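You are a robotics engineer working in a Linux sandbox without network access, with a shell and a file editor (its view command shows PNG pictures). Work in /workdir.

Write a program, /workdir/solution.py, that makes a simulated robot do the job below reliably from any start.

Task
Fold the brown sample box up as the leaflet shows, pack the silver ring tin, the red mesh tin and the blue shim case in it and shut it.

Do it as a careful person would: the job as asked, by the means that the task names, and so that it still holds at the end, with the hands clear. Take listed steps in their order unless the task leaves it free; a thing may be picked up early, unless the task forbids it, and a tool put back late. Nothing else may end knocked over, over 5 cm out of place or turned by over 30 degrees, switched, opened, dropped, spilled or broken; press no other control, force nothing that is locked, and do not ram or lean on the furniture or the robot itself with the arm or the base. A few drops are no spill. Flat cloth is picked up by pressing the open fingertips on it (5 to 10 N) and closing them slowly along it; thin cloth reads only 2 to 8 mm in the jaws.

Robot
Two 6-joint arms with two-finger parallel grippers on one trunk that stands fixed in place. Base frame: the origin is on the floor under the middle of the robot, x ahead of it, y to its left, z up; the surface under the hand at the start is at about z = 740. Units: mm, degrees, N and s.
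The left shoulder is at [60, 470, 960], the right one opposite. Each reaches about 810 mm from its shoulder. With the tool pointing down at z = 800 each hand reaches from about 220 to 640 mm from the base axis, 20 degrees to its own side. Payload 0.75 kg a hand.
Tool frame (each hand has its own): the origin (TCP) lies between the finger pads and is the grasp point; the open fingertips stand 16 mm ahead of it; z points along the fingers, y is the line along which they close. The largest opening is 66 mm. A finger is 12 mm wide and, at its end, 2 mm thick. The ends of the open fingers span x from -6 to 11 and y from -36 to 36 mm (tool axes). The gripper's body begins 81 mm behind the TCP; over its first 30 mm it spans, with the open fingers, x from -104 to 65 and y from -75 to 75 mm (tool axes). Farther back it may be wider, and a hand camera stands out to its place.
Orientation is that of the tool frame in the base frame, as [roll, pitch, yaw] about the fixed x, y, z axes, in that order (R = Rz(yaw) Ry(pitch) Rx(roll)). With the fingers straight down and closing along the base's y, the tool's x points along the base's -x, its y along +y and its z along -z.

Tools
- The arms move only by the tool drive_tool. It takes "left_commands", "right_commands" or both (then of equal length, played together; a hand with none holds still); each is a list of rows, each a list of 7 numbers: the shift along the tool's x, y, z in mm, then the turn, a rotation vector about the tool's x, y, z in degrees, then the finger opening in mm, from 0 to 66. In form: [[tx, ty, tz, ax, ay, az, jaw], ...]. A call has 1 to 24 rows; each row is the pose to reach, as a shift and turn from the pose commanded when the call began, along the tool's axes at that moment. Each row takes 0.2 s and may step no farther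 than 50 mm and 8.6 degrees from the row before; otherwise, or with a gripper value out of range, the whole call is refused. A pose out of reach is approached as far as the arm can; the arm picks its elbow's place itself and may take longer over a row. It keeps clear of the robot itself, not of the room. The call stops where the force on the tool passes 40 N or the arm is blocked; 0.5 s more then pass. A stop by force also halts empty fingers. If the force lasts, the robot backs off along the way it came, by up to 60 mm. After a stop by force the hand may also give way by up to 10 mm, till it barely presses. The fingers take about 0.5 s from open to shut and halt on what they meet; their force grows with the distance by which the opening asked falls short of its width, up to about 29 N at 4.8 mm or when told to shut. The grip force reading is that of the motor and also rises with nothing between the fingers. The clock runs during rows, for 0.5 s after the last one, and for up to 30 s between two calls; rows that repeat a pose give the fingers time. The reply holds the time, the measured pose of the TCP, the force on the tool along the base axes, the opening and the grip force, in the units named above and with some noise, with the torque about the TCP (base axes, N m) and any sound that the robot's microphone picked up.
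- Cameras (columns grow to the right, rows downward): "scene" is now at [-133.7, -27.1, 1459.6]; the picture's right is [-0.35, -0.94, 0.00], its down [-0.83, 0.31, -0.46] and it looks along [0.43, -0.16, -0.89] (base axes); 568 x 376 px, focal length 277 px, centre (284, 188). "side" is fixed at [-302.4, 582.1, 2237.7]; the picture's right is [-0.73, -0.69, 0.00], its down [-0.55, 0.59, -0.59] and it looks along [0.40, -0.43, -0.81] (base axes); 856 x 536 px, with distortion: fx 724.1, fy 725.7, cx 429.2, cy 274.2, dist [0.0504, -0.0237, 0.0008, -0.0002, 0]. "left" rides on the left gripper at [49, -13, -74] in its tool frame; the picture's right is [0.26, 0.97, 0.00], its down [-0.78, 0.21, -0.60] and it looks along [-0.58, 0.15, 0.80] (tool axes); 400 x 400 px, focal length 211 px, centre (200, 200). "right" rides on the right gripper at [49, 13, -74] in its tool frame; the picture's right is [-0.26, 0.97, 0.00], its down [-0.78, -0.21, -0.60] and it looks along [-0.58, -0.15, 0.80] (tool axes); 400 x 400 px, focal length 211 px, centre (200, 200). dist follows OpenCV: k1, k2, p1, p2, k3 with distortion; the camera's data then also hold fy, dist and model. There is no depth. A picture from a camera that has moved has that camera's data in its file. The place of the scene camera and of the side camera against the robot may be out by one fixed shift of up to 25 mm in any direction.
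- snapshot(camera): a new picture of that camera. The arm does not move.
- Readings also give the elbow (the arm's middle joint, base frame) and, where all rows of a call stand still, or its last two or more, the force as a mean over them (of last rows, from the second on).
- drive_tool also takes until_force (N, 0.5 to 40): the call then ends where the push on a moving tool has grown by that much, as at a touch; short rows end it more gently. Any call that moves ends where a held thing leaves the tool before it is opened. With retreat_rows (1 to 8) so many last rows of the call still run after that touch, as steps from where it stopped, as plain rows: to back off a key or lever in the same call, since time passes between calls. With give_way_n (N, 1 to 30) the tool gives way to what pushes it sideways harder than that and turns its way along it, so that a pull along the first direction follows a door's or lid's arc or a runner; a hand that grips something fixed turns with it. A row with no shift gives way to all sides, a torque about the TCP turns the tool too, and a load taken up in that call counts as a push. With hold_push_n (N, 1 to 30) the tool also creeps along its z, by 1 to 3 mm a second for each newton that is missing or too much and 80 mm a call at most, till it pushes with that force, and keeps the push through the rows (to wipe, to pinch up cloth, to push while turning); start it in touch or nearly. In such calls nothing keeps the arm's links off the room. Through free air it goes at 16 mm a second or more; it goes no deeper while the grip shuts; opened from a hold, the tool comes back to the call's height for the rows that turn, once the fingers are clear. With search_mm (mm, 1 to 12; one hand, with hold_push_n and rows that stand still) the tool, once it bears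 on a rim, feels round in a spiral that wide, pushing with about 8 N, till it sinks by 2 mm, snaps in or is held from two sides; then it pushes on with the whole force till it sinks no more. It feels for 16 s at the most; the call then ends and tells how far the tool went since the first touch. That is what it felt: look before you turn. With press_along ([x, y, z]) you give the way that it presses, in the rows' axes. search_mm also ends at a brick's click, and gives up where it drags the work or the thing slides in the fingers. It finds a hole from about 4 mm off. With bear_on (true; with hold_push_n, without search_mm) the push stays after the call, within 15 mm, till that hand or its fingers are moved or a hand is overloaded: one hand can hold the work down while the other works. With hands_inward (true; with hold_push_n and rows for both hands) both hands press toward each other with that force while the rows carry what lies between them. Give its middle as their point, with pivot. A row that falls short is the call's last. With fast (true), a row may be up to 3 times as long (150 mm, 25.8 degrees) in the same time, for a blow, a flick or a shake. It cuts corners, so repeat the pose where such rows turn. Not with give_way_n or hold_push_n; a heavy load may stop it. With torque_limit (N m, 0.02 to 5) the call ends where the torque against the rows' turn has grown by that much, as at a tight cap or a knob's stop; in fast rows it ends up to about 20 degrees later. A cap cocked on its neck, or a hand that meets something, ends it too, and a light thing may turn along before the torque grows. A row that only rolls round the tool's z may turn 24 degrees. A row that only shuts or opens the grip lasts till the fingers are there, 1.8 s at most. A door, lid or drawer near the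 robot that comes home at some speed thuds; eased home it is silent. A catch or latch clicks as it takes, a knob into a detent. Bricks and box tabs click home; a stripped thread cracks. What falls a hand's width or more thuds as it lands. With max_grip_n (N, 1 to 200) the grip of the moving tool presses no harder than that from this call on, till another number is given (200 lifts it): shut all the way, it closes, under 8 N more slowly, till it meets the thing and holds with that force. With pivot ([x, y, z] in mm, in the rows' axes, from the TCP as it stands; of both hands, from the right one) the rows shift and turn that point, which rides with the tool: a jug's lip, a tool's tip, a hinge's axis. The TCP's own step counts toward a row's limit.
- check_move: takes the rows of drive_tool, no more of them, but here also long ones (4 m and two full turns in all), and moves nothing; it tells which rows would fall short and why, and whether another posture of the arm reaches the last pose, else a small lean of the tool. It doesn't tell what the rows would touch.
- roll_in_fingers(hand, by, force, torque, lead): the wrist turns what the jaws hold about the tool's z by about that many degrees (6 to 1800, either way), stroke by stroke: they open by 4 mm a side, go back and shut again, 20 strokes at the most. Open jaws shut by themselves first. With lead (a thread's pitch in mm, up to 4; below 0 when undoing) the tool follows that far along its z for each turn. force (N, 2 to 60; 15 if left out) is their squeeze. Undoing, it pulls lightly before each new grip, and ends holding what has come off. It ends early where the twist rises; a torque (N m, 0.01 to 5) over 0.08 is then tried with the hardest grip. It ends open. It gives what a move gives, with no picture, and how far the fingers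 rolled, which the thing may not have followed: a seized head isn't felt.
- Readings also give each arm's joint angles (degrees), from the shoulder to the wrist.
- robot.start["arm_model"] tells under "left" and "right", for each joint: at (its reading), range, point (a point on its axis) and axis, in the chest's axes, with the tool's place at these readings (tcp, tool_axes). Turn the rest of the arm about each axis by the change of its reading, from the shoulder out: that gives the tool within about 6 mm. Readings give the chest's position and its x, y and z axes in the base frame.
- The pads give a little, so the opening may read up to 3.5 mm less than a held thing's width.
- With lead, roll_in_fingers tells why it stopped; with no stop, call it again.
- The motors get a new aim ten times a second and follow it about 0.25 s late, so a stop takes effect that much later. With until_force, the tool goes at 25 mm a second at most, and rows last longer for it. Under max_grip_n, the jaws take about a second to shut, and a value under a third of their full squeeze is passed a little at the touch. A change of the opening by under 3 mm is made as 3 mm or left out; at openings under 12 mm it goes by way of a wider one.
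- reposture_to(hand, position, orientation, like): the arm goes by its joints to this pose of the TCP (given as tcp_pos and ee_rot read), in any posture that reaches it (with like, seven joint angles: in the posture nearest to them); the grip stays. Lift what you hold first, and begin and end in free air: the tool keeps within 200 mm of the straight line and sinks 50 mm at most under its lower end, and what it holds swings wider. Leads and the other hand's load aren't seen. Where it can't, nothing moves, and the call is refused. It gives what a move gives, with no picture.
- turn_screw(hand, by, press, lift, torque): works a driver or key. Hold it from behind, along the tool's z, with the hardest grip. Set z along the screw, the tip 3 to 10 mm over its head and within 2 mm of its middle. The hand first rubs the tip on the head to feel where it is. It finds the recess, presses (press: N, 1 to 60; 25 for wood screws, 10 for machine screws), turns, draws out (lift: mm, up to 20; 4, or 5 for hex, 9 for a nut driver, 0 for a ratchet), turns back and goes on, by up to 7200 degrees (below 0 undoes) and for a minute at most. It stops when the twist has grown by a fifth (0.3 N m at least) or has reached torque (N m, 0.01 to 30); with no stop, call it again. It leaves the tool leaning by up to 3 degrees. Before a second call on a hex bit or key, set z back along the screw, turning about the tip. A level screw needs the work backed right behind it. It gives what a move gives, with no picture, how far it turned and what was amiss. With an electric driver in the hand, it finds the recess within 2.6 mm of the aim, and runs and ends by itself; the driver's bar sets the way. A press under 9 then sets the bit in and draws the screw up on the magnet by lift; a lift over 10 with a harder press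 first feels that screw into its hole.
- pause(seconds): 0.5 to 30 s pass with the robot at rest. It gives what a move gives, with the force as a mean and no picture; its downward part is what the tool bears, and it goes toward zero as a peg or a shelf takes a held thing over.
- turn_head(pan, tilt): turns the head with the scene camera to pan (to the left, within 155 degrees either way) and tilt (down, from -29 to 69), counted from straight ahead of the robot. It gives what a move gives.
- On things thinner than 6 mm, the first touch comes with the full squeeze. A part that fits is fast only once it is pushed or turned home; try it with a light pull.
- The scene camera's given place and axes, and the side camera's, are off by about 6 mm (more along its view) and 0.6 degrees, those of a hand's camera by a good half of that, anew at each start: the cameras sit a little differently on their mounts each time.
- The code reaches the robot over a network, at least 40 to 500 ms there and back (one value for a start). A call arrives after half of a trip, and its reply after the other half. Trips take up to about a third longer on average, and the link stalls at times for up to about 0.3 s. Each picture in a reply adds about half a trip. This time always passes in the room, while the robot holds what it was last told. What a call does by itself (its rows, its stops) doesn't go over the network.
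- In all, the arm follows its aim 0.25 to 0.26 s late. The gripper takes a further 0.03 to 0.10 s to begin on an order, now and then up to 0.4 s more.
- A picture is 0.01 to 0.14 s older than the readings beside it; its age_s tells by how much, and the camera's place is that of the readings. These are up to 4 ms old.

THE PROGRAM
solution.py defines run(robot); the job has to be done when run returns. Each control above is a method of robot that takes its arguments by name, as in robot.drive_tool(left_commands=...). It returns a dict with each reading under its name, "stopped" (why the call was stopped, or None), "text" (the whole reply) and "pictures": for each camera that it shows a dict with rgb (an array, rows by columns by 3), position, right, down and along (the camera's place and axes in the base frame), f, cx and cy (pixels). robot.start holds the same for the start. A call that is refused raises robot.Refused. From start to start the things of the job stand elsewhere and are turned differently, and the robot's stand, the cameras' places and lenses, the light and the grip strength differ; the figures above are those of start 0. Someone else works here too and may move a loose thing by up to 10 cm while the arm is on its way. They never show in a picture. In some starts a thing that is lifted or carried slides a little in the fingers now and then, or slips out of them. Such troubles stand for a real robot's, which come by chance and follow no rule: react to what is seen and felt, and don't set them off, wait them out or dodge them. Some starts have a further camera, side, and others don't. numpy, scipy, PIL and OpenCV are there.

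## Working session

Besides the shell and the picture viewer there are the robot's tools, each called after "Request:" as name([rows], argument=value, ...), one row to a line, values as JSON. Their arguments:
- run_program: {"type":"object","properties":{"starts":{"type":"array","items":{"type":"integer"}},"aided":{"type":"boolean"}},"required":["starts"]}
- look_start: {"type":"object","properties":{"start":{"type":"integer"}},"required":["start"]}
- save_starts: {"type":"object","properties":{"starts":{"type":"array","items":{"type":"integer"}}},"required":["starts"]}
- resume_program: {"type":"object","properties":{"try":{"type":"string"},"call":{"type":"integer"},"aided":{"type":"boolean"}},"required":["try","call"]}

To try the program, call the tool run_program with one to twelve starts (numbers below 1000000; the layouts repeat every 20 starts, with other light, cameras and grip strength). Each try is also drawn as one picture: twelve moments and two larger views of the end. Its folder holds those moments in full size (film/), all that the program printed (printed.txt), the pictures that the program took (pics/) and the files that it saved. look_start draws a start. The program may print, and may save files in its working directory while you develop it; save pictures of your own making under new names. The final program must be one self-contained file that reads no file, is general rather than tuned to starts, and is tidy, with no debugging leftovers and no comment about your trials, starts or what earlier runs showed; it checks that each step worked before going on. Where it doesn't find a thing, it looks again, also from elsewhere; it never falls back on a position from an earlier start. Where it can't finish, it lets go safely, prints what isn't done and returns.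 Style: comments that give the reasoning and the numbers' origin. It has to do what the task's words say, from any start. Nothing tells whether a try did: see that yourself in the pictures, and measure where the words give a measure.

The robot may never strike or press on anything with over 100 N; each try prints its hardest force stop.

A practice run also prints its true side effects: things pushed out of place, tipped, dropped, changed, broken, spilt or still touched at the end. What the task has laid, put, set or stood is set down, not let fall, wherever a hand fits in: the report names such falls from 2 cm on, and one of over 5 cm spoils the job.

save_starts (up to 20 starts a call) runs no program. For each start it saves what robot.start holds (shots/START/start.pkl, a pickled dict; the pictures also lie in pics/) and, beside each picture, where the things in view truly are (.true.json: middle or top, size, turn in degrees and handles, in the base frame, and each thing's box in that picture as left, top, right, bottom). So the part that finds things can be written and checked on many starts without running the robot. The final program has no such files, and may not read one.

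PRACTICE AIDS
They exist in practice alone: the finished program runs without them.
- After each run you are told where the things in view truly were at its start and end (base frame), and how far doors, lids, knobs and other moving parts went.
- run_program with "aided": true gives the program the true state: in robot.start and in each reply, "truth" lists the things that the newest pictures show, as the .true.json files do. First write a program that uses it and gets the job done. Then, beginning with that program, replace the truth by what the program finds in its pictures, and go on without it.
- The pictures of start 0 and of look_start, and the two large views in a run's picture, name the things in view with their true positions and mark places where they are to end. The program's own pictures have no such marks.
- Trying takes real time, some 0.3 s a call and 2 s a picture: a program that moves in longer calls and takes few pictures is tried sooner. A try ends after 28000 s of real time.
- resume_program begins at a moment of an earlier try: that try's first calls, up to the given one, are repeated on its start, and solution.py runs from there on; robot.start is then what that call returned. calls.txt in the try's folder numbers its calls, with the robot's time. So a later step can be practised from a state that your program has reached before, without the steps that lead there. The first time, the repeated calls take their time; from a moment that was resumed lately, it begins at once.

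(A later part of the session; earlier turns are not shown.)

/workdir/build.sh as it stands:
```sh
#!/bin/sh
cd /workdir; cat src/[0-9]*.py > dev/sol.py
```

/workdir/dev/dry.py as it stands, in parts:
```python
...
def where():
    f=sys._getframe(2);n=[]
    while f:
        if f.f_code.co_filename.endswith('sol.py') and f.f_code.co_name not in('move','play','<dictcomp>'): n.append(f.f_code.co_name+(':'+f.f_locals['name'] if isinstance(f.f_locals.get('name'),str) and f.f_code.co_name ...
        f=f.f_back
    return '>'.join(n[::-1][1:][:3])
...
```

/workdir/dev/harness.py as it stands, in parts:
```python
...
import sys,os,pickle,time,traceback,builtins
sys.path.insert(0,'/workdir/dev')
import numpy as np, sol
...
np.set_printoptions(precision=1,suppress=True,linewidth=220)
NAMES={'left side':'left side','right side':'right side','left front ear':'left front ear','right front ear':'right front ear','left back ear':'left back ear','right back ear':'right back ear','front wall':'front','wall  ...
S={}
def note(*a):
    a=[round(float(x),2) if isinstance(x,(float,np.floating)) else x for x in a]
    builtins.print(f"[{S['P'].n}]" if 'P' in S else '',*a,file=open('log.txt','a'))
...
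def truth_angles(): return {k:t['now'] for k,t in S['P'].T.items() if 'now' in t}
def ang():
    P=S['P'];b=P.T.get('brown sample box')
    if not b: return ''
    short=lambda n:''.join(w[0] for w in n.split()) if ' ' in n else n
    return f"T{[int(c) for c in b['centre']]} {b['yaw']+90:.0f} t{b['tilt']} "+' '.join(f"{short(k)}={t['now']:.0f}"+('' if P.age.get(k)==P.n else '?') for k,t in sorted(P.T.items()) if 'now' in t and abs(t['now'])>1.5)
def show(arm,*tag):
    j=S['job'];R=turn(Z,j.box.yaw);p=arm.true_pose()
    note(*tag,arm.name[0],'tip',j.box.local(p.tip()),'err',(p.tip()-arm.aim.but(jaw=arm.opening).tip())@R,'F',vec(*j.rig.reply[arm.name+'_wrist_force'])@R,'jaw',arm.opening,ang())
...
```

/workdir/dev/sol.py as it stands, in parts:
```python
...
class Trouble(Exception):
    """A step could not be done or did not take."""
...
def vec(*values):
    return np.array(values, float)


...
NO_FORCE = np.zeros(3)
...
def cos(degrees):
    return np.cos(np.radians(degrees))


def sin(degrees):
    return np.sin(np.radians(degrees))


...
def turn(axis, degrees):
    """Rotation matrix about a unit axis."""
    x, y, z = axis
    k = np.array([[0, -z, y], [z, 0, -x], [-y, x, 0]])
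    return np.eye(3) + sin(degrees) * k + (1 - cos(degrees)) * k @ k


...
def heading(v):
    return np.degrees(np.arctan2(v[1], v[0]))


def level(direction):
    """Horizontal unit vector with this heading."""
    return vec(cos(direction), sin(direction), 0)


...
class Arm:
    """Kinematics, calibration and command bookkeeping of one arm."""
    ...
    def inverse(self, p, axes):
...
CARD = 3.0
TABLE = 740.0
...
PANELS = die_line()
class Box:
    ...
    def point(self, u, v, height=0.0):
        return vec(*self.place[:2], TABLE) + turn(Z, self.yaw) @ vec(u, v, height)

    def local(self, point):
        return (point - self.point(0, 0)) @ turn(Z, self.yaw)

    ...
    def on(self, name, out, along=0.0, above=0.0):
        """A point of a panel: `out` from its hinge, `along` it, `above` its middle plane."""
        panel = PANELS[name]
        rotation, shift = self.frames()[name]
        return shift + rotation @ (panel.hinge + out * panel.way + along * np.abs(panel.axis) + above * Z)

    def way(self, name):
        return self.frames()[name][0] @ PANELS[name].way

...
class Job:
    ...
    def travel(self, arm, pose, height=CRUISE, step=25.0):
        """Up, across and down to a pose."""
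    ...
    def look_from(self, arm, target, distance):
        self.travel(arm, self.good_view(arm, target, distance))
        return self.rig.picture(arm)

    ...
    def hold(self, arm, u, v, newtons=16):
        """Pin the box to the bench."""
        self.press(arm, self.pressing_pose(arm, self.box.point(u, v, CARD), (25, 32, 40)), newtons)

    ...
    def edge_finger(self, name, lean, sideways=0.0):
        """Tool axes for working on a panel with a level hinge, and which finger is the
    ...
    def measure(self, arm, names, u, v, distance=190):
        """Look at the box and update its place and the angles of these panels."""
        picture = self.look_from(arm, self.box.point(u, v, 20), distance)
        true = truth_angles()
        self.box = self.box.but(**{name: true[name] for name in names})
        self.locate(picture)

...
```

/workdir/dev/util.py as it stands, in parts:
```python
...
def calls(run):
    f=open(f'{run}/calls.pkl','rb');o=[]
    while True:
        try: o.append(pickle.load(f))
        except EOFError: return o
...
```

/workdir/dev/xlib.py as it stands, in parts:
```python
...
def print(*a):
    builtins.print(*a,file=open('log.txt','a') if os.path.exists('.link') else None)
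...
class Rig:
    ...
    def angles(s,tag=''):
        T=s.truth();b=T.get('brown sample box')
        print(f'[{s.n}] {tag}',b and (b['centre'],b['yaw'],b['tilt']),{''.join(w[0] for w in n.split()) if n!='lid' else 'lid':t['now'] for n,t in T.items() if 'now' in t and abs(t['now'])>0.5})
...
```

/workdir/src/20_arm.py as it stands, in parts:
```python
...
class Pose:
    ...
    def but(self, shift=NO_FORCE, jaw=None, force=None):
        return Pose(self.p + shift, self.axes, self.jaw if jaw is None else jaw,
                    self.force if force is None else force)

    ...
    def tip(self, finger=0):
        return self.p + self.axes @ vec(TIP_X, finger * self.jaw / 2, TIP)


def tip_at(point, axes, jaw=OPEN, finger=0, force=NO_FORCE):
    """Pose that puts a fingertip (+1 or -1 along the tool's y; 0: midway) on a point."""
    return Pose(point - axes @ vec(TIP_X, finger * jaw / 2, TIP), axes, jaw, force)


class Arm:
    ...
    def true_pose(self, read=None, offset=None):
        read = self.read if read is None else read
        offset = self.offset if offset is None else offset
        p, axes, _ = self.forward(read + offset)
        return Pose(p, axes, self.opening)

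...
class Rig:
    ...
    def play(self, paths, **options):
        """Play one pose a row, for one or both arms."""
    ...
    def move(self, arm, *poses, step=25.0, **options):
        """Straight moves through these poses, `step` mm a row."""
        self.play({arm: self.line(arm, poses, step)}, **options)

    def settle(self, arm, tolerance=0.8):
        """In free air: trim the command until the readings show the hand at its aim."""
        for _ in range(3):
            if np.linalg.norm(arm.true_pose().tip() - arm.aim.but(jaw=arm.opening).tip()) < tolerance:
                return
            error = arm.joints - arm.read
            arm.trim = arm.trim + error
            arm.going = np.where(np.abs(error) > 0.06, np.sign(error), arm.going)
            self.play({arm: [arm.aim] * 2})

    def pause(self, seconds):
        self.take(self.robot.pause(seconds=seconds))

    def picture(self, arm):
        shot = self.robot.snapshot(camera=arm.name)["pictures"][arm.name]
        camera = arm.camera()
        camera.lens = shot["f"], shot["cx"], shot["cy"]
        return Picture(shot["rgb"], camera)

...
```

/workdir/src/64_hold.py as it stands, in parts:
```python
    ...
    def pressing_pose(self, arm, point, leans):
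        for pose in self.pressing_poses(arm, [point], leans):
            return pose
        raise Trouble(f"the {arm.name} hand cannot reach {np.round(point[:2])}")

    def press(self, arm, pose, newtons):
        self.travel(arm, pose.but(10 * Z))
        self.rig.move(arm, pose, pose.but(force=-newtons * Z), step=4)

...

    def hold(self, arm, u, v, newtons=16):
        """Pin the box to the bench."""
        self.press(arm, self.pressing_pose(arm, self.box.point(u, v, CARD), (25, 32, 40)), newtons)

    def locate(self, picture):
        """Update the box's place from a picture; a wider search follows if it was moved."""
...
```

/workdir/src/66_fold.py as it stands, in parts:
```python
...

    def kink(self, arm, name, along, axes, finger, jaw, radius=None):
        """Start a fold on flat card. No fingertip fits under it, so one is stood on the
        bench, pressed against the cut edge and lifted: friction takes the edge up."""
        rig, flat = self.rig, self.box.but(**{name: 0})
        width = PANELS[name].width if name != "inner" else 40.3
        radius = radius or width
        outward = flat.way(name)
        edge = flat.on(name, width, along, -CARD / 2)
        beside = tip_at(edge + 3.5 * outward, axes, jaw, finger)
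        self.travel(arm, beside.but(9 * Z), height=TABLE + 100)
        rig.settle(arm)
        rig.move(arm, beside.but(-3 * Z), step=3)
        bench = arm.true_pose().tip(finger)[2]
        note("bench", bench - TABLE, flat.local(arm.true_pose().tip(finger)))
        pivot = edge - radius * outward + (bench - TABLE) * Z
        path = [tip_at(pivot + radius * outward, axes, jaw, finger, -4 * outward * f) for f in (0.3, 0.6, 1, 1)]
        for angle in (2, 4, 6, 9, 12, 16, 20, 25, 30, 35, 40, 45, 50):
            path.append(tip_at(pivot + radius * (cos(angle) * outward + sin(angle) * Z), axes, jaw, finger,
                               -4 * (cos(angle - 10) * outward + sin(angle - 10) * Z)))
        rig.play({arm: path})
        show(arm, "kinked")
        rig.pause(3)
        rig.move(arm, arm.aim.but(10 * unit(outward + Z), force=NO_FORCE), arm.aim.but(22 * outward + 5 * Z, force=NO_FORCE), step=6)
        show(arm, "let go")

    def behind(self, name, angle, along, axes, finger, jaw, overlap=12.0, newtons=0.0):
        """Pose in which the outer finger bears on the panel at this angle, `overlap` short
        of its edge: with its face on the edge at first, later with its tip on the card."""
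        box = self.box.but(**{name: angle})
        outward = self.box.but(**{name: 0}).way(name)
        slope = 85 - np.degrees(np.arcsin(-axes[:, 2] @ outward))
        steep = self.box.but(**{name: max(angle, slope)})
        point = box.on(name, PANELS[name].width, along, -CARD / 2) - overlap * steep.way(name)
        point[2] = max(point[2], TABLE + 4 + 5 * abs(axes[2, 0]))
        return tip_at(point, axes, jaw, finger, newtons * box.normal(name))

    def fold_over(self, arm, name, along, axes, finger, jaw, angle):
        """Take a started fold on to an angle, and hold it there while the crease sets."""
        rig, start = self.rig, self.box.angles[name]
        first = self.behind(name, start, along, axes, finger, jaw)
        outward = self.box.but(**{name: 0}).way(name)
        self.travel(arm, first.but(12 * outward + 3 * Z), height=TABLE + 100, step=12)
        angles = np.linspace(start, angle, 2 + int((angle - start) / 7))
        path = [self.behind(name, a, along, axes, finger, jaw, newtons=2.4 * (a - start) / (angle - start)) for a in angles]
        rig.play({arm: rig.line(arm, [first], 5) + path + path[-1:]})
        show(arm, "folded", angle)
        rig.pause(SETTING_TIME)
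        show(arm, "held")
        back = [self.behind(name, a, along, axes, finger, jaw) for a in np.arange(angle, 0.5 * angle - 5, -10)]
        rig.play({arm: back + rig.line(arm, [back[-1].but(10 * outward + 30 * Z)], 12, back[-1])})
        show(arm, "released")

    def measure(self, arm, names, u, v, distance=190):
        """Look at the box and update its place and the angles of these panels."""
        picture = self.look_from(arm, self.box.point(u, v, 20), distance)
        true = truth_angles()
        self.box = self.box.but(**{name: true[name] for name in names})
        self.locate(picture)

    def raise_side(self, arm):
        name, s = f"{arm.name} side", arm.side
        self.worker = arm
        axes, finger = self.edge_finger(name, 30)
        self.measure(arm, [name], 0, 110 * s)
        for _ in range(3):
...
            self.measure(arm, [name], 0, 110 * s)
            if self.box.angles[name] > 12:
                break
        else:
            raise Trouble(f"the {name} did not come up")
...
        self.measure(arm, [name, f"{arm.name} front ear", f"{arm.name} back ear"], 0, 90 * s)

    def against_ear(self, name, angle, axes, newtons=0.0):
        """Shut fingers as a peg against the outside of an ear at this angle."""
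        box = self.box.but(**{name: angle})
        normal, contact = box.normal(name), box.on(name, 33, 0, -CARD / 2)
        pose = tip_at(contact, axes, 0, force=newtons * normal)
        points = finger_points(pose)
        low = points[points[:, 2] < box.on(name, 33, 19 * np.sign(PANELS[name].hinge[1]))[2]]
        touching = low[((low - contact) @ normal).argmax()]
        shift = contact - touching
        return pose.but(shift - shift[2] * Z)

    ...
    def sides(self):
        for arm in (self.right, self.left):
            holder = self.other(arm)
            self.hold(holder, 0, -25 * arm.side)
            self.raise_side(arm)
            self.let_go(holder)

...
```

```bash
cd /workdir; python3 - <<'E'
import sys;sys.path.insert(0,'dev')
from util import *
C=calls('runs/014_start0');arm=Arm('right')
for n,name,arms,r,T in C:
    if 111<=n<=131 and 'right_tcp_pos' in r:
        read=arm.inverse(vec(*r[arm.name+'_tcp_pos']),Rotation.from_euler('xyz',r[arm.name+'_ee_rot'],degrees=True).as_matrix())
        k=[k for k in r if k.startswith('right') and 'joint' in k][0]
        print(n,r['time_s'],read,r[k],arm.inverse(*arms[1][3]))
E
sed -n 114,132p runs/014_start0/calls.txt | cut -c1-200
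```

```text
111 252.9 [ 47.31  50.29  39.98   1.52  92.42 -31.43] [47.3, 50.4, 0.0, 39.8, 1.5, 92.5, -31.5] [ 47.15  47.96  39.16   1.88  92.18 -31.34]
112 253.9 [ 47.33  50.23  39.98   1.57  92.39 -31.4 ] [47.3, 50.4, 0.0, 39.8, 1.5, 92.5, -31.5] [ 47.15  47.96  39.16   1.88  92.18 -31.34]
113 256.5 [ 47.33  50.26  39.75   1.54  92.45 -31.41] [47.3, 50.3, 0.0, 39.7, 1.5, 92.5, -31.5] [ 47.15  47.96  39.16   1.88  92.18 -31.34]
114 259.5 [ 40.39  31.59  82.14   1.75  68.76 -37.66] [40.4, 31.7, 0.0, 82.0, 1.7, 68.9, -37.7] [ 40.04  30.24  81.8    1.88  69.13 -37.97]
116 265.2 [ 27.16  33.21 108.24  51.89  38.24 -14.42] [27.1, 33.3, 0.0, 108.1, 51.8, 38.4, -14.4] [ 26.87  32.85 107.93  52.75  38.19 -15.2 ]
117 266.4 [ 27.1   33.23 108.01  52.82  38.08 -15.27] [27.1, 33.3, 0.0, 107.9, 52.8, 38.2, -15.3] [ 26.82  32.91 107.13  53.41  38.17 -15.77]
118 267.5 [ 27.05  33.25 108.33  52.76  38.4  -14.98] [27.1, 33.3, 0.0, 108.2, 52.7, 38.4, -14.9] [ 26.82  32.94 108.15  52.95  38.47 -15.07]
119 268.7 [ 27.04  33.35 107.79  52.75  38.41 -15.2 ] [27.1, 33.5, 0.0, 107.6, 52.6, 38.5, -15.2] [ 26.87  32.96 107.01  52.75  38.12 -15.08]
120 270.5 [ 26.96  34.82 107.65  54.41  37.69 -17.36] [27.0, 34.9, 0.0, 107.5, 54.3, 37.8, -17.3] [ 26.87  34.73 106.89  54.71  37.13 -17.65]
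121 274.7 [ 30.99  31.23 105.91  48.31  40.21  -7.22] [31.0, 31.3, 0.0, 105.9, 48.4, 40.2, -7.3] [ 31.2   29.42 105.12  48.69  40.13  -7.56]
122 278.5 [ 31.03  31.12 105.74  48.26  40.18  -7.25] [31.0, 31.2, 0.0, 105.6, 48.2, 40.3, -7.2] [ 31.2   29.42 105.12  48.69  40.13  -7.56]
123 280.2 [ 26.65  29.05 108.4   48.71  40.94 -10.68] [26.7, 29.1, 0.0, 108.3, 48.6, 41.0, -10.6] [ 26.45  27.32 108.47  48.8   41.14 -10.65]
124 285.3 [ 40.24  30.94  82.07   1.74  68.99 -37.9 ] [40.2, 31.0, 0.0, 82.0, 1.7, 69.0, -38.0] [ 40.44  30.56  81.61   1.76  69.06 -38.05]
126 291.0 [ 27.09  33.18 108.11  52.03  38.42 -14.51] [27.1, 33.3, 0.0, 108.0, 52.0, 38.5, -14.5] [ 26.95  32.87 107.91  52.75  38.16 -15.13]
127 292.2 [ 27.1   33.3  108.13  53.27  37.81 -15.6 ] [27.1, 33.4, 0.0, 108.0, 53.2, 37.9, -15.6] [ 27.53  32.96 107.88  53.29  37.93 -15.53]
128 293.4 [ 27.18  33.31 108.21  52.67  38.12 -15.15] [27.2, 33.4, 0.0, 108.1, 52.5, 38.2, -15.0] [ 27.62  32.94 107.83  52.39  38.46 -14.43]
129 294.6 [ 27.24  33.28 107.77  51.84  38.52 -13.98] [27.2, 33.4, 0.0, 107.6, 51.8, 38.6, -13.9] [ 27.62  32.91 107.03  52.28  38.53 -14.2 ]
130 296.4 [ 27.28  34.72 107.58  54.04  37.23 -16.58] [27.3, 34.8, 0.0, 107.5, 54.0, 37.3, -16.6] [ 27.59  34.69 106.9   54.32  37.33 -16.91]
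131 300.5 [ 30.93  31.22 106.04  49.04  40.12  -7.94] [30.9, 31.3, 0.0, 106.0, 49.0, 40.1, -7.9] [ 31.35  29.37 105.1   48.46  40.24  -7.12]
114 259.5 s drive_tool
115 259.7 s snapshot
116 265.2 s drive_tool
117 266.4 s drive_tool
118 267.5 s drive_tool
119 268.7 s drive_tool
120 270.5 s drive_tool
121 274.7 s drive_tool
122 278.5 s pause
123 280.2 s drive_tool
124 285.3 s drive_tool
125 285.5 s snapshot
126 291.0 s drive_tool
127 292.2 s drive_tool
128 293.4 s drive_tool
129 294.6 s drive_tool
130 296.4 s drive_tool
131 300.5 s drive_tool
132 304.3 s pause
```

```bash
cd /workdir; python3 - <<'E'
def sub(f,a,b):
    s=open(f).read();assert s.count(a)==1,(f,a,s.count(a));open(f,'w').write(s.replace(a,b))
s=open('src/20_arm.py').read()
a=s.index('    def settle(');b=s.index('    def pause(')
s=s[:a]+'''    def settle(self, arm, tolerance=1.2):
        """In free air: correct the command if the readings show the hand off its aim. A joint
        that fell short is led farther; one that ran past is turned round against its friction."""
        for _ in range(2):
            if np.linalg.norm(arm.true_pose().tip() - arm.aim.but(jaw=arm.opening).tip()) < tolerance:
                return
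            error = arm.joints - arm.read
            error[np.abs(error) < 0.1] = 0
            arm.trim = arm.trim + np.where(error * arm.going > 0, 0.7 * error, 0) * (1, 1, 1, 0.4, 1, 0.4)
            arm.going = np.where(error != 0, np.sign(error), arm.going)
            self.play({arm: [arm.aim] * 2})

'''+s[b:]
open('src/20_arm.py','w').write(s)
E
./build.sh; cat > solution.py <<'E'
import sys; sys.path.insert(0,'/workdir/dev')
from harness import *
def held(j):
    j.hold(j.left,0,25);j.worker=j.right;j.measure(j.right,['right side'],0,-110)
def k1(j):
    arm=j.right;rig=j.rig;name='right side';axes,finger=j.edge_finger(name,30);jaw=28
    flat=j.box;outward=flat.way(name);radius=42.7;edge=flat.on(name,radius,-15,-CARD/2)
    def sh(*t): note(*t,flat.local(arm.true_pose().tip(finger)),vec(*rig.reply['right_wrist_force']),ang())
    beside=tip_at(edge+3.5*outward,axes,jaw,finger)
    j.travel(arm,beside.but(9*Z),height=TABLE+100);sh('hover')
    rig.settle(arm);sh('settled')
    rig.move(arm,beside.but(-1*Z),step=3);sh('down')
    bench=arm.true_pose().tip(finger)[2]
    pivot=edge-radius*outward+(bench-TABLE)*Z
    for f in(2,4,6,7):
        rig.play({arm:[tip_at(pivot+radius*outward,axes,jaw,finger,-f*outward)]*2});sh('push',f)
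    for angle in(1,2,3,4,6,9,12,16,20,25,30,35,40,45,50):
        rig.play({arm:[tip_at(pivot+radius*(cos(angle)*outward+sin(angle)*Z),axes,jaw,finger,-7*(cos(angle-10)*outward+sin(angle-10)*Z))]});sh(angle)
        if angle in(4,20,50): rig.picture(arm)
def run(robot): play(robot,[held,k1],'/workdir/runs/014_start0/state_to_first_station.pkl')
E
```

```text
(no output)
```

Request:
resume_program(try="runs/014_start0", call=110, aided=true)

```text
start 0: the program ran to its end; ended at 289 s after 30 calls; force stops 0; side effects: sample box is still touched; picture: runs/015_start0/film.png
truly, at the start (base frame, mm): brown sample box middle [336.0, -141.0, 741.0], turned -76.0 degrees; silver ring tin middle [269.0, 116.0, 749.0], turned -93.0 degrees; brown sample box inside top [338.0, -141.0, 743.0], turned -76.0 degrees; red mesh tin middle [301.0, -361.0, 749.0], turned -104.0 degrees; blue shim case middle [430.0, 79.0, 749.0], turned -66.0 degrees; brown sample box left back ear middle [398.0, -10.0, 741.0], turned to 0.0 degrees (shut 90.0, open 0.0); brown sample box left side middle [310.0, -31.0, 741.0], turned to 0.0 degrees (shut 90.0, open 0.0); brown sample box left lid wing middle [486.0, 1.0, 741.0], turned to 0.0 degrees (shut 90.0, open 0.0); brown sample box left front ear middle [220.0, -53.0, 741.0], turned to -0.0 degrees (shut 90.0, open 0.0); brown sample box back wall middle [425.0, -120.0, 741.0], turned to -0.0 degrees (shut 90.0, open 0.0); brown sample box right side middle [363.0, -251.0, 741.0], turned to 0.0 degrees (shut 90.0, open 0.0); brown sample box right back ear middle [450.0, -230.0, 741.0], turned to 0.0 degrees (shut 90.0, open 0.0); brown sample box lid middle [508.0, -100.0, 741.0], turned to -0.0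 degrees (shut 90.0, open 0.0); brown sample box right front ear middle [272.0, -273.0, 741.0], turned to -0.0 degrees (shut 90.0, open 0.0); brown sample box front wall middle [248.0, -162.0, 741.0], turned to -0.0 degrees (shut 90.0, open 0.0); brown sample box wall top middle [224.0, -168.0, 741.0], turned to -0.0 degrees (shut 90.0, open 0.0)
truly, at the end (base frame, mm): brown sample box middle [411.0, -47.0, 741.0], turned -88.0 degrees; silver ring tin middle [255.0, 152.0, 749.0], turned -48.0 degrees; brown sample box inside top [412.0, -47.0, 743.0], turned -88.0 degrees; red mesh tin middle [301.0, -361.0, 749.0], turned -104.0 degrees; blue shim case middle [345.0, 144.0, 749.0], turned -91.0 degrees; brown sample box right side middle [415.0, -159.0, 745.0], turned to 9.0 degrees (shut 90.0, open 0.0); brown sample box left side middle [407.0, 66.0, 742.0], turned to 0.0 degrees (shut 90.0, open 0.0); brown sample box right front ear middle [322.0, -163.0, 745.0], turned to 0.0 degrees (shut 90.0, open 0.0); brown sample box front wall middle [320.0, -50.0, 742.0], turned to 0.0 degrees (shut 90.0, open 0.0); brown sample box back wall middle [501.0, -43.0, 741.0], turned to 0.0 degrees (shut 90.0, open 0.0); brown sample box wall top middle [295.0, -51.0, 742.0], turned to -0.0 degrees (shut 90.0, open 0.0); brown sample box left front ear middle [314.0, 63.0, 742.0], turned to 0.0 degrees (shut 90.0, open 0.0); brown sample box left back ear middle [497.0, 70.0, 742.0], turned to 0.0 degrees (shut 90.0, open 0.0); brown sample box right back ear middle [505.0, -156.0, 745.0], turned to 0.0 degrees (shut 90.0, open 0.0); brown sample box inner wall middle [271.0, -52.0, 742.0], turned to -0.0 degrees (shut 90.0, open 0.0); brown sample box lid middle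 [587.0, -40.0, 741.0], turned to -0.0 degrees (shut 90.0, open 0.0)
truly, parts that move: brown sample box left back ear turns from 90 (shut) to 0 (open) degrees: 0 at the start, 0 to 0 on the way, 0 at the end; brown sample box left side turns from 90 (shut) to 0 (open) degrees: 0 at the start, 0 to 0 on the way, 0 at the end; brown sample box left lid wing turns from 90 (shut) to 0 (open) degrees: 0 at the start, 0 to 0 on the way, 0 at the end; brown sample box left front ear turns from 90 (shut) to 0 (open) degrees: -0 at the start, -0 to -0 on the way, 0 at the end; brown sample box back wall turns from 90 (shut) to 0 (open) degrees: -0 at the start, -0 to -0 on the way, 0 at the end; brown sample box right side turns from 90 (shut) to 0 (open) degrees: 0 at the start, 0 to 27.5 on the way, 9 at the end; brown sample box right back ear turns from 90 (shut) to 0 (open) degrees: 0 at the start, 0 to 0 on the way, 0 at the end; brown sample box lid turns from 90 (shut) to 0 (open) degrees: -0 at the start, -0 to -0 on the way, -0 at the end
```

```bash
cd /workdir; cut -c1-200 $(ls -d runs/* | tail -1)/log.txt
```

```text
[115] locate [ 0.  -1.2  0.3] [414.6 -48.7   2.9] 0.97 151 T[411, -49, 741] 2 t0 
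[115] === saved held call 115 t 259.4 T[411, -49, 741] 2 t0 
[116] hover [ -18.  -139.4    7.4] [-3.2 -0.6  3.7] T[411, -49, 741] 2 t0 
[117] settled [ -14.1 -138.     8.7] [-5.9 -3.7  1.4] T[411, -49, 741] 2 t0 
[118] down [ -14.  -138.2    0.5] [-5.1 -2.3  5.4] T[411, -49, 741] 2 t0 
[119] push 2 [ -14.8 -133.7    1.4] [-5.2 -5.3  1.6] T[411, -49, 741] 2 t0 
[120] push 4 [ -14.2 -133.5    1.5] [-1.8 -7.5  2.5] T[411, -49, 741] 2 t0 
[121] push 6 [ -15.2 -133.1    1.6] [ -2.7 -11.3   2.5] T[411, -48, 741] 2 t0 
[122] push 7 [ -15.7 -132.3    1.3] [ -2.7 -13.4   2.9] T[411, -48, 741] 2 t0 
[123] 1 [ -15.9 -132.1    1.3] [ -3.4 -13.3  -1.8] T[411, -48, 741] 2 t0 
[124] 2 [ -17.4 -132.5    1.1] [  0.7 -11.   -5.3] T[411, -48, 741] 2 t0 
[125] 3 [ -17.4 -132.3    1.3] [  1.  -11.2  -5.7] T[411, -47, 741] 2 t0 
[126] 4 [ -17.4 -131.8    1.8] [ 3.1 -9.8 -7. ] T[411, -47, 741] 2 t0 
[128] 6 [ -17.5 -131.7    2.4] [ 4.3 -8.5 -6.2] T[411, -47, 741] 2 t0 rs=2
[129] 9 [ -17.4 -131.2    5.1] [ 3.8 -9.6 -6.2] T[411, -47, 741] 2 t0 rs=4
[130] 12 [ -17.4 -130.8    7.2] [ 4.5 -8.9 -8. ] T[411, -47, 741] 2 t0 rs=6
[131] 16 [ -17.3 -130.6    8.8] [ 3.8 -8.7 -7.5] T[411, -47, 741] 2 t0 rs=8
[132] 20 [ -17.2 -130.1   11.3] [ 3.3 -8.6 -7.6] T[411, -47, 741] 2 t0 rs=12
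[134] 25 [ -17.3 -129.2   13.6] [ 2.9 -7.  -8.8] T[411, -47, 741] 2 t0 rs=15
[135] 30 [ -17.5 -128.    17.4] [ 2.5 -7.6 -8.3] T[411, -47, 741] 2 t0 rs=20
[136] 35 [ -17.7 -127.2   19.4] [ 2.6 -9.6 -6.7] T[411, -47, 741] 2 t0 rs=23
[137] 40 [ -17.9 -125.6   22.4] [ 2.5 -9.4 -5.4] T[411, -47, 741] 2 t0 rs=28
[138] 45 [ -22.2 -115.6   27. ] [ 0.3 -2.1 -4.8] T[411, -47, 741] 2 t0 rs=9
[139] 50 [ -30.4 -101.6   30.1] [-2.  -0.2 -4.4] T[411, -47, 741] 2 t0 rs=9
[140] === saved k1 call 140 t 288.4 T[411, -47, 741] 2 t0 rs=9
```

```bash
cd /workdir; python3 - <<'E'
s=open('src/66_fold.py').read()
a=s.index('    def kink(');b=s.index('    def behind(')
s=s[:a]+'''    def kink(self, arm, name, along, axes, finger, jaw, radius=None):
        """Start a fold on flat card. No fingertip fits under it, so one is stood on the
        bench, pressed against the cut edge and lifted: friction takes the edge up. Gives
        the angle that was reached; a finger that slips off springs inward, and gives 0."""
        rig, flat = self.rig, self.box.but(**{name: 0})
        width = PANELS[name].width if name != "inner" else 40.3
        radius = radius or width
        outward = flat.way(name)
        edge = flat.on(name, width, along, -CARD / 2)
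        beside = tip_at(edge + 4 * outward, axes, jaw, finger)
        self.travel(arm, beside.but(9 * Z), height=TABLE + 100)
        rig.settle(arm)
        rig.move(arm, beside.but(-1 * Z), step=3)
        bench = arm.true_pose().tip(finger)[2]
        note("bench", bench - TABLE, flat.local(arm.true_pose().tip(finger)))
        pivot = edge - radius * outward + (bench - TABLE) * Z
        rig.play({arm: [tip_at(pivot + radius * outward, axes, jaw, finger, -newtons * outward)
                        for newtons in (1, 2, 3.5, 5, 6, 6)]})
        note("at edge", flat.local(arm.true_pose().tip(finger)))
        rig.play({arm: [tip_at(pivot + radius * (cos(a) * outward + sin(a) * Z), axes, jaw, finger,
                               -6 * (cos(a / 2) * outward + sin(a / 2) * Z))
                        for a in (1, 2, 3.5, 5, 8, 12, 16, 20, 25, 30, 35, 40, 42)]})
        tip = arm.true_pose().tip(finger) - pivot
        reached = heading((tip @ outward, tip[2])) if np.hypot(tip @ outward, tip[2]) > radius - 4.5 else 0
        show(arm, "kinked", reached, np.hypot(tip @ outward, tip[2]))
        rig.pause(2.5)
        show(arm, "held")
        rig.move(arm, arm.aim.but(force=NO_FORCE), tip_at(edge + 12 * outward + 30 * Z, axes, jaw, finger), step=6)
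        show(arm, "let go")
        return reached

'''+s[b:]
a=s.index('        for _ in range(3):\n            self.kink');b=s.index('        self.fold_over(arm, name, -15')
s=s[:a]+'''        for _ in range(3):
            reached = self.kink(arm, name, -15, axes, finger, 28)
            if reached > 22:
                break
        else:
            raise Trouble(f"the {name} did not come up")
        self.box.angles[name] = 0.4 * reached
'''+s[b:]
s=s.replace("self.travel(arm, first.but(12 * outward + 3 * Z), height=TABLE + 100, step=12)","self.travel(arm, first.but(14 * outward + 2 * Z), height=TABLE + 30, step=8)")
open('src/66_fold.py','w').write(s)
E
./build.sh; cat > solution.py <<'E'
import sys; sys.path.insert(0,'/workdir/dev')
from harness import *
def run(robot): play(robot,['sides','ears'],'/workdir/runs/014_start0/state_to_first_station.pkl')
E
cat > lg.sh <<'E'
#!/bin/sh
cut -c1-${1:-200} $(ls -d /workdir/runs/* | tail -1)/log.txt
E
chmod +x lg.sh
```

```text
(no output)
```

Request:
resume_program(try="runs/014_start0", call=110, aided=true)

```text
start 0: the program ran to its end; ended at 312 s after 28 calls; force stops 0; side effects: sample box is still touched; picture: runs/016_start0/film.png
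truly, at the start (base frame, mm): brown sample box middle [336.0, -141.0, 741.0], turned -76.0 degrees; silver ring tin middle [269.0, 116.0, 749.0], turned -93.0 degrees; brown sample box inside top [338.0, -141.0, 743.0], turned -76.0 degrees; red mesh tin middle [301.0, -361.0, 749.0], turned -104.0 degrees; blue shim case middle [430.0, 79.0, 749.0], turned -66.0 degrees; brown sample box left back ear middle [398.0, -10.0, 741.0], turned to 0.0 degrees (shut 90.0, open 0.0); brown sample box left side middle [310.0, -31.0, 741.0], turned to 0.0 degrees (shut 90.0, open 0.0); brown sample box left lid wing middle [486.0, 1.0, 741.0], turned to 0.0 degrees (shut 90.0, open 0.0); brown sample box left front ear middle [220.0, -53.0, 741.0], turned to -0.0 degrees (shut 90.0, open 0.0); brown sample box back wall middle [425.0, -120.0, 741.0], turned to -0.0 degrees (shut 90.0, open 0.0); brown sample box right side middle [363.0, -251.0, 741.0], turned to 0.0 degrees (shut 90.0, open 0.0); brown sample box right back ear middle [450.0, -230.0, 741.0], turned to 0.0 degrees (shut 90.0, open 0.0); brown sample box lid middle [508.0, -100.0, 741.0], turned to -0.0 degrees (shut 90.0, open 0.0); brown sample box right front ear middle [272.0, -273.0, 741.0], turned to -0.0 degrees (shut 90.0, open 0.0); brown sample box front wall middle [248.0, -162.0, 741.0], turned to -0.0 degrees (shut 90.0, open 0.0); brown sample box wall top middle [224.0, -168.0, 741.0], turned to -0.0 degrees (shut 90.0, open 0.0)
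truly, at the end (base frame, mm): brown sample box middle [411.0, -47.0, 741.0], turned -88.0 degrees; silver ring tin middle [255.0, 152.0, 749.0], turned -48.0 degrees; brown sample box inside top [412.0, -47.0, 743.0], turned -88.0 degrees; red mesh tin middle [301.0, -361.0, 749.0], turned -104.0 degrees; blue shim case middle [345.0, 144.0, 749.0], turned -91.0 degrees; brown sample box right side middle [415.0, -158.0, 751.0], turned to 25.7 degrees (shut 90.0, open 0.0); brown sample box left side middle [407.0, 66.0, 742.0], turned to 0.0 degrees (shut 90.0, open 0.0); brown sample box front wall middle [320.0, -51.0, 742.0], turned to 0.0 degrees (shut 90.0, open 0.0); brown sample box right front ear middle [322.0, -161.0, 751.0], turned to 0.0 degrees (shut 90.0, open 0.0); brown sample box back wall middle [501.0, -44.0, 742.0], turned to 0.0 degrees (shut 90.0, open 0.0); brown sample box right back ear middle [505.0, -155.0, 751.0], turned to 0.0 degrees (shut 90.0, open 0.0); brown sample box wall top middle [295.0, -51.0, 742.0], turned to -0.0 degrees (shut 90.0, open 0.0); brown sample box left front ear middle [314.0, 62.0, 742.0], turned to 0.0 degrees (shut 90.0, open 0.0); brown sample box left back ear middle [497.0, 69.0, 742.0], turned to 0.0 degrees (shut 90.0, open 0.0); brown sample box inner wall middle [271.0, -52.0, 742.0], turned to -0.0 degrees (shut 90.0, open 0.0); brown sample box lid middle [587.0, -41.0, 742.0], turned to -0.0 degrees (shut 90.0, open 0.0)
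truly, parts that move: brown sample box left back ear turns from 90 (shut) to 0 (open) degrees: 0 at the start, 0 to 0 on the way, 0 at the end; brown sample box left side turns from 90 (shut) to 0 (open) degrees: 0 at the start, 0 to 0 on the way, 0 at the end; brown sample box left lid wing turns from 90 (shut) to 0 (open) degrees: 0 at the start, 0 to 0 on the way, 0 at the end; brown sample box left front ear turns from 90 (shut) to 0 (open) degrees: -0 at the start, -0 to -0 on the way, 0 at the end; brown sample box back wall turns from 90 (shut) to 0 (open) degrees: -0 at the start, -0 to -0 on the way, 0 at the end; brown sample box right side turns from 90 (shut) to 0 (open) degrees: 0 at the start, 0 to 50.7 on the way, 25.7 at the end; brown sample box right back ear turns from 90 (shut) to 0 (open) degrees: 0 at the start, 0 to 0 on the way, 0 at the end; brown sample box lid turns from 90 (shut) to 0 (open) degrees: -0 at the start, -0 to -0 on the way, -0 at the end
```

```bash
cd /workdir; ./lg.sh
```

```text
[115] locate [ 0.2 -2.1  0.3] [414.8 -49.6   2.9] 0.96 152 T[412, -50, 741] 2 t0 
[119] bench 0.74 [ -13.7 -138.4    0.7]
[120] at edge [ -17.5 -131.2    1.8]
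[121] kinked 0 30.14 r tip [-30.8 -91.6  35.3] err [-15.9  19.5  -1. ] F [-1.6 -1.2 -4.7] jaw 27.9 T[411, -47, 741] 2 t0 rs=5
[122] held r tip [-30.2 -91.2  36.4] err [-15.2  19.9   0.1] F [-0.5  0.  -4.5] jaw 27.9 T[411, -47, 741] 2 t0 rs=5
[123] let go r tip [ -15.3 -133.6   36.3] err [-0.3  0.5 -0.7] F [ 6.6  3.3 -5.6] jaw 27.9 T[411, -47, 741] 2 t0 rs=5
[127] bench 0.7 [ -17.7 -139.5    0.7]
[128] at edge [ -19.5 -128.3    0.9]
[129] kinked 0 35.5 r tip [ -21.4 -106.3   30.6] err [-6.5  4.8 -5.7] F [ 1.7 -4.6 -8.3] jaw 28.6 T[411, -47, 741] 2 t0 rs=41
[130] held r tip [ -21.5 -105.5   31.8] err [-6.6  5.6 -4.5] F [ 1.2 -4.8 -7.4] jaw 28.6 T[411, -47, 741] 2 t0 rs=43
[131] let go r tip [ -15.7 -134.6   35.9] err [-0.8 -0.5 -1.1] F [ 7.6  3.  -3.6] jaw 27.9 T[411, -47, 741] 2 t0 rs=20
[134] bench 0.6 [ -15.7 -138.3    0.6]
[135] at edge [ -24.9 -118.8    3.4]
[136] kinked 0 30.32 r tip [-29.6 -99.8  29.9] err [-14.6  11.3  -6.3] F [-1.1 -2.3 -8.5] jaw 28.3 T[411, -47, 741] 2 t0 rs=48
[137] held r tip [-29.7 -98.6  30.9] err [-14.8  12.5  -5.3] F [ 0.1 -1.9 -8.4] jaw 28.3 T[411, -47, 741] 2 t0 rs=51
[138] let go r tip [ -16.1 -134.1   36.3] err [-1.1 -0.1 -0.7] F [ 6.8  3.7 -5. ] jaw 27.9 T[411, -47, 741] 2 t0 rs=26
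[138] Traceback (most recent call last):
  File "/workdir/dev/harness.py", line 55, in play
    else: eval('j.'+st+('' if '(' in st else '()'),{**vars(sol),'j':j});save(''.join(c for c in st if c.isalnum() or c=='_'))
          ~~~~^^^^^^^^^^^^^^^^^^^^^^^^^^^^^^^^^^^^^^^^^^^^^^^^^^^^^^^^^
  File "<string>", line 1, in <module>
  File "/workdir/dev/sol.py", line 1306, in sides
    self.raise_side(arm)
    ~~~~~~~~~~~~~~~^^^^^
  File "/workdir/dev/sol.py", line 1264, in raise_side
    raise Trouble(f"the {name} did not come up")
sol.Trouble: the right side did not come up

[138] T[411, -47, 741] 2 t0 rs=26
```

```bash
cd /workdir; python3 - <<'E'
def sub(f,a,b):
    s=open(f).read();assert s.count(a)==1,(f,a,s.count(a));open(f,'w').write(s.replace(a,b))
sub('src/64_hold.py','''    def hold(self, arm, u, v, newtons=16):
        """Pin the box to the bench."""
        self.press(arm, self.pressing_pose(arm, self.box.point(u, v, CARD), (25, 32, 40)), newtons)
''','''    def hold(self, arm, u, v, newtons=18, brace=NO_FORCE):
        """Pin the box to the bench. The bench's friction takes only about a third of that
        force, so the hand braces against half of the push that is to come."""
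        self.press(arm, self.pressing_pose(arm, self.box.point(u, v, CARD), (25, 32, 40)), newtons, brace)
''')
sub('src/64_hold.py','''    def press(self, arm, pose, newtons):''','''    def press(self, arm, pose, newtons, brace=NO_FORCE):''')
sub('src/64_hold.py','''pose.but(force=-newtons * Z), step=4)''','''pose.but(force=-0.7 * newtons * Z), pose.but(force=brace - newtons * Z), step=4)''')
s=open('src/66_fold.py').read()
a=s.index('        rig.play({arm: [tip_at(pivot + radius * outward');b=s.index('    def behind(')
s=s[:a]+'''        path = [tip_at(pivot + radius * outward, axes, jaw, finger, -newtons * (outward + 0.3 * Z))
                for newtons in (1, 2, 3.5, 5, 6, 6, 6)]
        rig.play({arm: path})
        note("at edge", flat.local(arm.true_pose().tip(finger)))
        rig.play({arm: [tip_at(pivot + radius * (cos(a) * outward + sin(a) * Z), axes, jaw, finger,
                               -6 * (cos(a / 2) * outward + max(sin(a / 2), 0.3 - a / 15) * Z))
                        for a in (1, 2, 3.5, 5, 8, 12, 16, 20, 25, 30, 35, 40, 42)]})
        show(arm, "kinked")
        rig.pause(2.5)
        rig.move(arm, arm.aim.but(force=NO_FORCE), tip_at(edge + 14 * outward + 32 * Z, axes, jaw, finger), step=6)
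        show(arm, "let go")

'''+s[b:]
s=s.replace('''friction takes the edge up. Gives
        the angle that was reached; a finger that slips off springs inward, and gives 0."""''','''friction takes the edge up."""''')
a=s.index('    def measure(');b=s.index('    def against_ear')
s=s[:a]+'''    def gauge(self, picture, names):
        true = truth_angles()
        self.box = self.box.but(**{name: true[name] for name in names})

    def measure(self, arm, names, u, v, distance=190):
        """Look at the box and update its place and the angles of these panels."""
        picture = self.look_from(arm, self.box.point(u, v, 20), distance)
        self.gauge(picture, names)
        self.locate(picture)

    def raise_side(self, arm):
        name, s = f"{arm.name} side", arm.side
        self.worker = arm
        axes, finger = self.edge_finger(name, 30)
        self.measure(arm, [name], 0, 110 * s)
        for _ in range(4):
            self.kink(arm, name, -15, axes, finger, 28)
            self.gauge(self.rig.picture(arm), [name])
            if self.box.angles[name] > 10:
                break
        else:
            raise Trouble(f"the {name} did not come up")
        self.fold_over(arm, name, -15, axes, finger, 28, 138)
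        self.measure(arm, [name, f"{arm.name} front ear", f"{arm.name} back ear"], 0, 90 * s)

'''+s[b:]
s=s.replace("self.hold(holder, 0, -25 * arm.side)","self.hold(holder, 0, -25 * arm.side, brace=3 * level(self.box.yaw + 90 * arm.side))")
s=s.replace("self.travel(arm, beside.but(9 * Z), height=TABLE + 100)","self.travel(arm, beside.but(9 * Z), height=min(TABLE + 100, arm.aim.p[2]))")
open('src/66_fold.py','w').write(s)
E
./build.sh
```

```text
(no output)
```

Request:
resume_program(try="runs/014_start0", call=110, aided=true)

```text
start 0: the program ran to its end; ended at 322 s after 33 calls; force stops 0; side effects: sample box is still touched; picture: runs/017_start0/film.png
truly, at the start (base frame, mm): brown sample box middle [336.0, -141.0, 741.0], turned -76.0 degrees; silver ring tin middle [269.0, 116.0, 749.0], turned -93.0 degrees; brown sample box inside top [338.0, -141.0, 743.0], turned -76.0 degrees; red mesh tin middle [301.0, -361.0, 749.0], turned -104.0 degrees; blue shim case middle [430.0, 79.0, 749.0], turned -66.0 degrees; brown sample box left back ear middle [398.0, -10.0, 741.0], turned to 0.0 degrees (shut 90.0, open 0.0); brown sample box left side middle [310.0, -31.0, 741.0], turned to 0.0 degrees (shut 90.0, open 0.0); brown sample box left lid wing middle [486.0, 1.0, 741.0], turned to 0.0 degrees (shut 90.0, open 0.0); brown sample box left front ear middle [220.0, -53.0, 741.0], turned to -0.0 degrees (shut 90.0, open 0.0); brown sample box back wall middle [425.0, -120.0, 741.0], turned to -0.0 degrees (shut 90.0, open 0.0); brown sample box right side middle [363.0, -251.0, 741.0], turned to 0.0 degrees (shut 90.0, open 0.0); brown sample box right back ear middle [450.0, -230.0, 741.0], turned to 0.0 degrees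 (shut 90.0, open 0.0); brown sample box lid middle [508.0, -100.0, 741.0], turned to -0.0 degrees (shut 90.0, open 0.0); brown sample box right front ear middle [272.0, -273.0, 741.0], turned to -0.0 degrees (shut 90.0, open 0.0); brown sample box front wall middle [248.0, -162.0, 741.0], turned to -0.0 degrees (shut 90.0, open 0.0); brown sample box wall top middle [224.0, -168.0, 741.0], turned to -0.0 degrees (shut 90.0, open 0.0)
truly, at the end (base frame, mm): brown sample box middle [410.0, -50.0, 741.0], turned -88.0 degrees; silver ring tin middle [255.0, 152.0, 749.0], turned -48.0 degrees; brown sample box inside top [412.0, -50.0, 743.0], turned -88.0 degrees; red mesh tin middle [301.0, -361.0, 749.0], turned -104.0 degrees; blue shim case middle [345.0, 144.0, 749.0], turned -91.0 degrees; brown sample box right side middle [415.0, -163.0, 742.0], turned to 0.8 degrees (shut 90.0, open 0.0); brown sample box left side middle [406.0, 64.0, 742.0], turned to 0.0 degrees (shut 90.0, open 0.0); brown sample box front wall middle [320.0, -53.0, 742.0], turned to 0.0 degrees (shut 90.0, open 0.0); brown sample box back wall middle [501.0, -46.0, 741.0], turned to 0.0 degrees (shut 90.0, open 0.0); brown sample box right front ear middle [322.0, -166.0, 742.0], turned to 0.0 degrees (shut 90.0, open 0.0); brown sample box right back ear middle [505.0, -159.0, 742.0], turned to 0.0 degrees (shut 90.0, open 0.0); brown sample box wall top middle [295.0, -54.0, 742.0], turned to -0.0 degrees (shut 90.0, open 0.0); brown sample box left front ear middle [313.0, 60.0, 742.0], turned to 0.0 degrees (shut 90.0, open 0.0); brown sample box left back ear middle [496.0, 67.0, 742.0], turned to 0.0 degrees (shut 90.0, open 0.0); brown sample box inner wall middle [270.0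, -55.0, 742.0], turned to -0.0 degrees (shut 90.0, open 0.0); brown sample box lid middle [586.0, -43.0, 741.0], turned to -0.0 degrees (shut 90.0, open 0.0)
truly, parts that move: brown sample box left back ear turns from 90 (shut) to 0 (open) degrees: 0 at the start, 0 to 0 on the way, 0 at the end; brown sample box left side turns from 90 (shut) to 0 (open) degrees: 0 at the start, 0 to 0 on the way, 0 at the end; brown sample box left lid wing turns from 90 (shut) to 0 (open) degrees: 0 at the start, 0 to 0 on the way, 0 at the end; brown sample box left front ear turns from 90 (shut) to 0 (open) degrees: -0 at the start, -0 to -0 on the way, 0 at the end; brown sample box back wall turns from 90 (shut) to 0 (open) degrees: -0 at the start, -0 to -0 on the way, 0 at the end; brown sample box right side turns from 90 (shut) to 0 (open) degrees: 0 at the start, 0 to 0.8 on the way, 0.8 at the end; brown sample box right back ear turns from 90 (shut) to 0 (open) degrees: 0 at the start, 0 to 0 on the way, 0 at the end; brown sample box lid turns from 90 (shut) to 0 (open) degrees: -0 at the start, -0 to -0 on the way, -0 at the end
```

```bash
cd /workdir; ./lg.sh
```

```text
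[115] locate [ 0.1 -2.1  0.3] [414.7 -49.6   2.9] 0.97 151 T[412, -50, 741] 2 t0 
[117] bench 0.42 [ -17.  -139.2    0.4]
[118] at edge [ -16.6 -133.7    0.6]
[119] kinked r tip [-29.2 -93.9  35. ] err [-14.3  17.2  -1. ] F [-1.6 -0.8 -4.3] jaw 27.9 T[411, -50, 741] 2 t0 
[121] let go r tip [ -15.5 -136.4   38.5] err [-0.6 -0.3 -0.5] F [ 7.9  3.3 -4.4] jaw 27.9 T[411, -50, 741] 2 t0 
[124] bench 0.57 [ -15.6 -137.6    0.6]
[125] at edge [ -15.2 -133.5    0.8]
[126] kinked r tip [-29.3 -93.5  36.3] err [-14.4  17.6   0.2] F [ 0.3  0.1 -4.6] jaw 27.9 T[411, -50, 741] 2 t0 
[128] let go r tip [ -14.9 -136.    38.1] err [-0.   0.1 -0.9] F [ 7.4  4.7 -4.4] jaw 27.9 T[411, -50, 741] 2 t0 
[131] bench 0.57 [ -14.7 -138.9    0.6]
[132] at edge [ -15.9 -133.3    1. ]
[133] kinked r tip [-29.4 -93.9  35.1] err [-14.5  17.2  -1. ] F [-0.9 -1.2 -4.5] jaw 27.9 T[411, -50, 741] 2 t0 
[135] let go r tip [ -15.5 -135.6   38.9] err [-0.6  0.5 -0.1] F [ 7.   4.1 -5.5] jaw 27.9 T[410, -50, 741] 2 t0 
[138] bench 0.72 [ -15.2 -137.7    0.7]
[139] at edge [ -16.6 -133.2    0.6]
[140] kinked r tip [-29.3 -93.4  35.6] err [-14.3  17.7  -0.7] F [-0.2 -0.9 -5.5] jaw 27.9 T[410, -50, 741] 2 t0 
[142] let go r tip [ -15.8 -135.9   38.6] err [-0.9  0.2 -0.4] F [ 6.7  3.4 -5.3] jaw 27.9 T[410, -50, 741] 2 t0 
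[143] Traceback (most recent call last):
  File "/workdir/dev/harness.py", line 55, in play
    else: eval('j.'+st+('' if '(' in st else '()'),{**vars(sol),'j':j});save(''.join(c for c in st if c.isalnum() or c=='_'))
          ~~~~^^^^^^^^^^^^^^^^^^^^^^^^^^^^^^^^^^^^^^^^^^^^^^^^^^^^^^^^^
  File "<string>", line 1, in <module>
  File "/workdir/dev/sol.py", line 1306, in sides
    self.raise_side(arm)
    ~~~~~~~~~~~~~~~^^^^^
  File "/workdir/dev/sol.py", line 1265, in raise_side
    raise Trouble(f"the {name} did not come up")
sol.Trouble: the right side did not come up

[143] T[410, -50, 741] 2 t0 
```

```bash
cd /workdir; cat > solution.py <<'E'
import sys; sys.path.insert(0,'/workdir/dev')
from harness import *
def held(j):
    j.hold(j.left,0,25,24,brace=5*level(j.box.yaw-90));j.worker=j.right;j.measure(j.right,['right side'],0,-110)
def k1(j):
    arm=j.right;rig=j.rig;name='right side';axes,finger=j.edge_finger(name,30);jaw=28
    flat=j.box;outward=flat.way(name);radius=42.7;edge=flat.on(name,radius,-15,-CARD/2);R=turn(Z,flat.yaw)
    def sh(*t): note(*t,flat.local(arm.true_pose().tip(finger)),vec(*rig.reply['right_wrist_force'])@R,ang())
    beside=tip_at(edge+4*outward,axes,jaw,finger)
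    j.travel(arm,beside.but(9*Z),height=TABLE+100);sh('hover')
    rig.settle(arm);sh('settled')
    rig.move(arm,beside.but(-1*Z),step=3);sh('down')
    bench=arm.true_pose().tip(finger)[2]
    pivot=edge-radius*outward+(bench-TABLE)*Z;N=10
    rig.play({arm:[tip_at(pivot+radius*outward,axes,jaw,finger,-f*outward-1*Z) for f in(2,4,6,8,N,N,N)]});sh('push')
    def P(a):
        r=cos(a)*outward+sin(a)*Z;t=cos(a)*Z-sin(a)*outward
        return tip_at(pivot+radius*r,axes,jaw,finger,-N*r+min(a/2,1.5+0.02*a)*t)
    for A in((1,2,3.5),(5,8),(12,16),(20,25),(30,35),(40,45),(50,55),(60,65)):
        rig.play({arm:[P(a) for a in A]});sh(A)
    rig.picture(arm)
def run(robot): play(robot,[held,k1],'/workdir/runs/014_start0/state_to_first_station.pkl')
E
```

```text
(no output)
```

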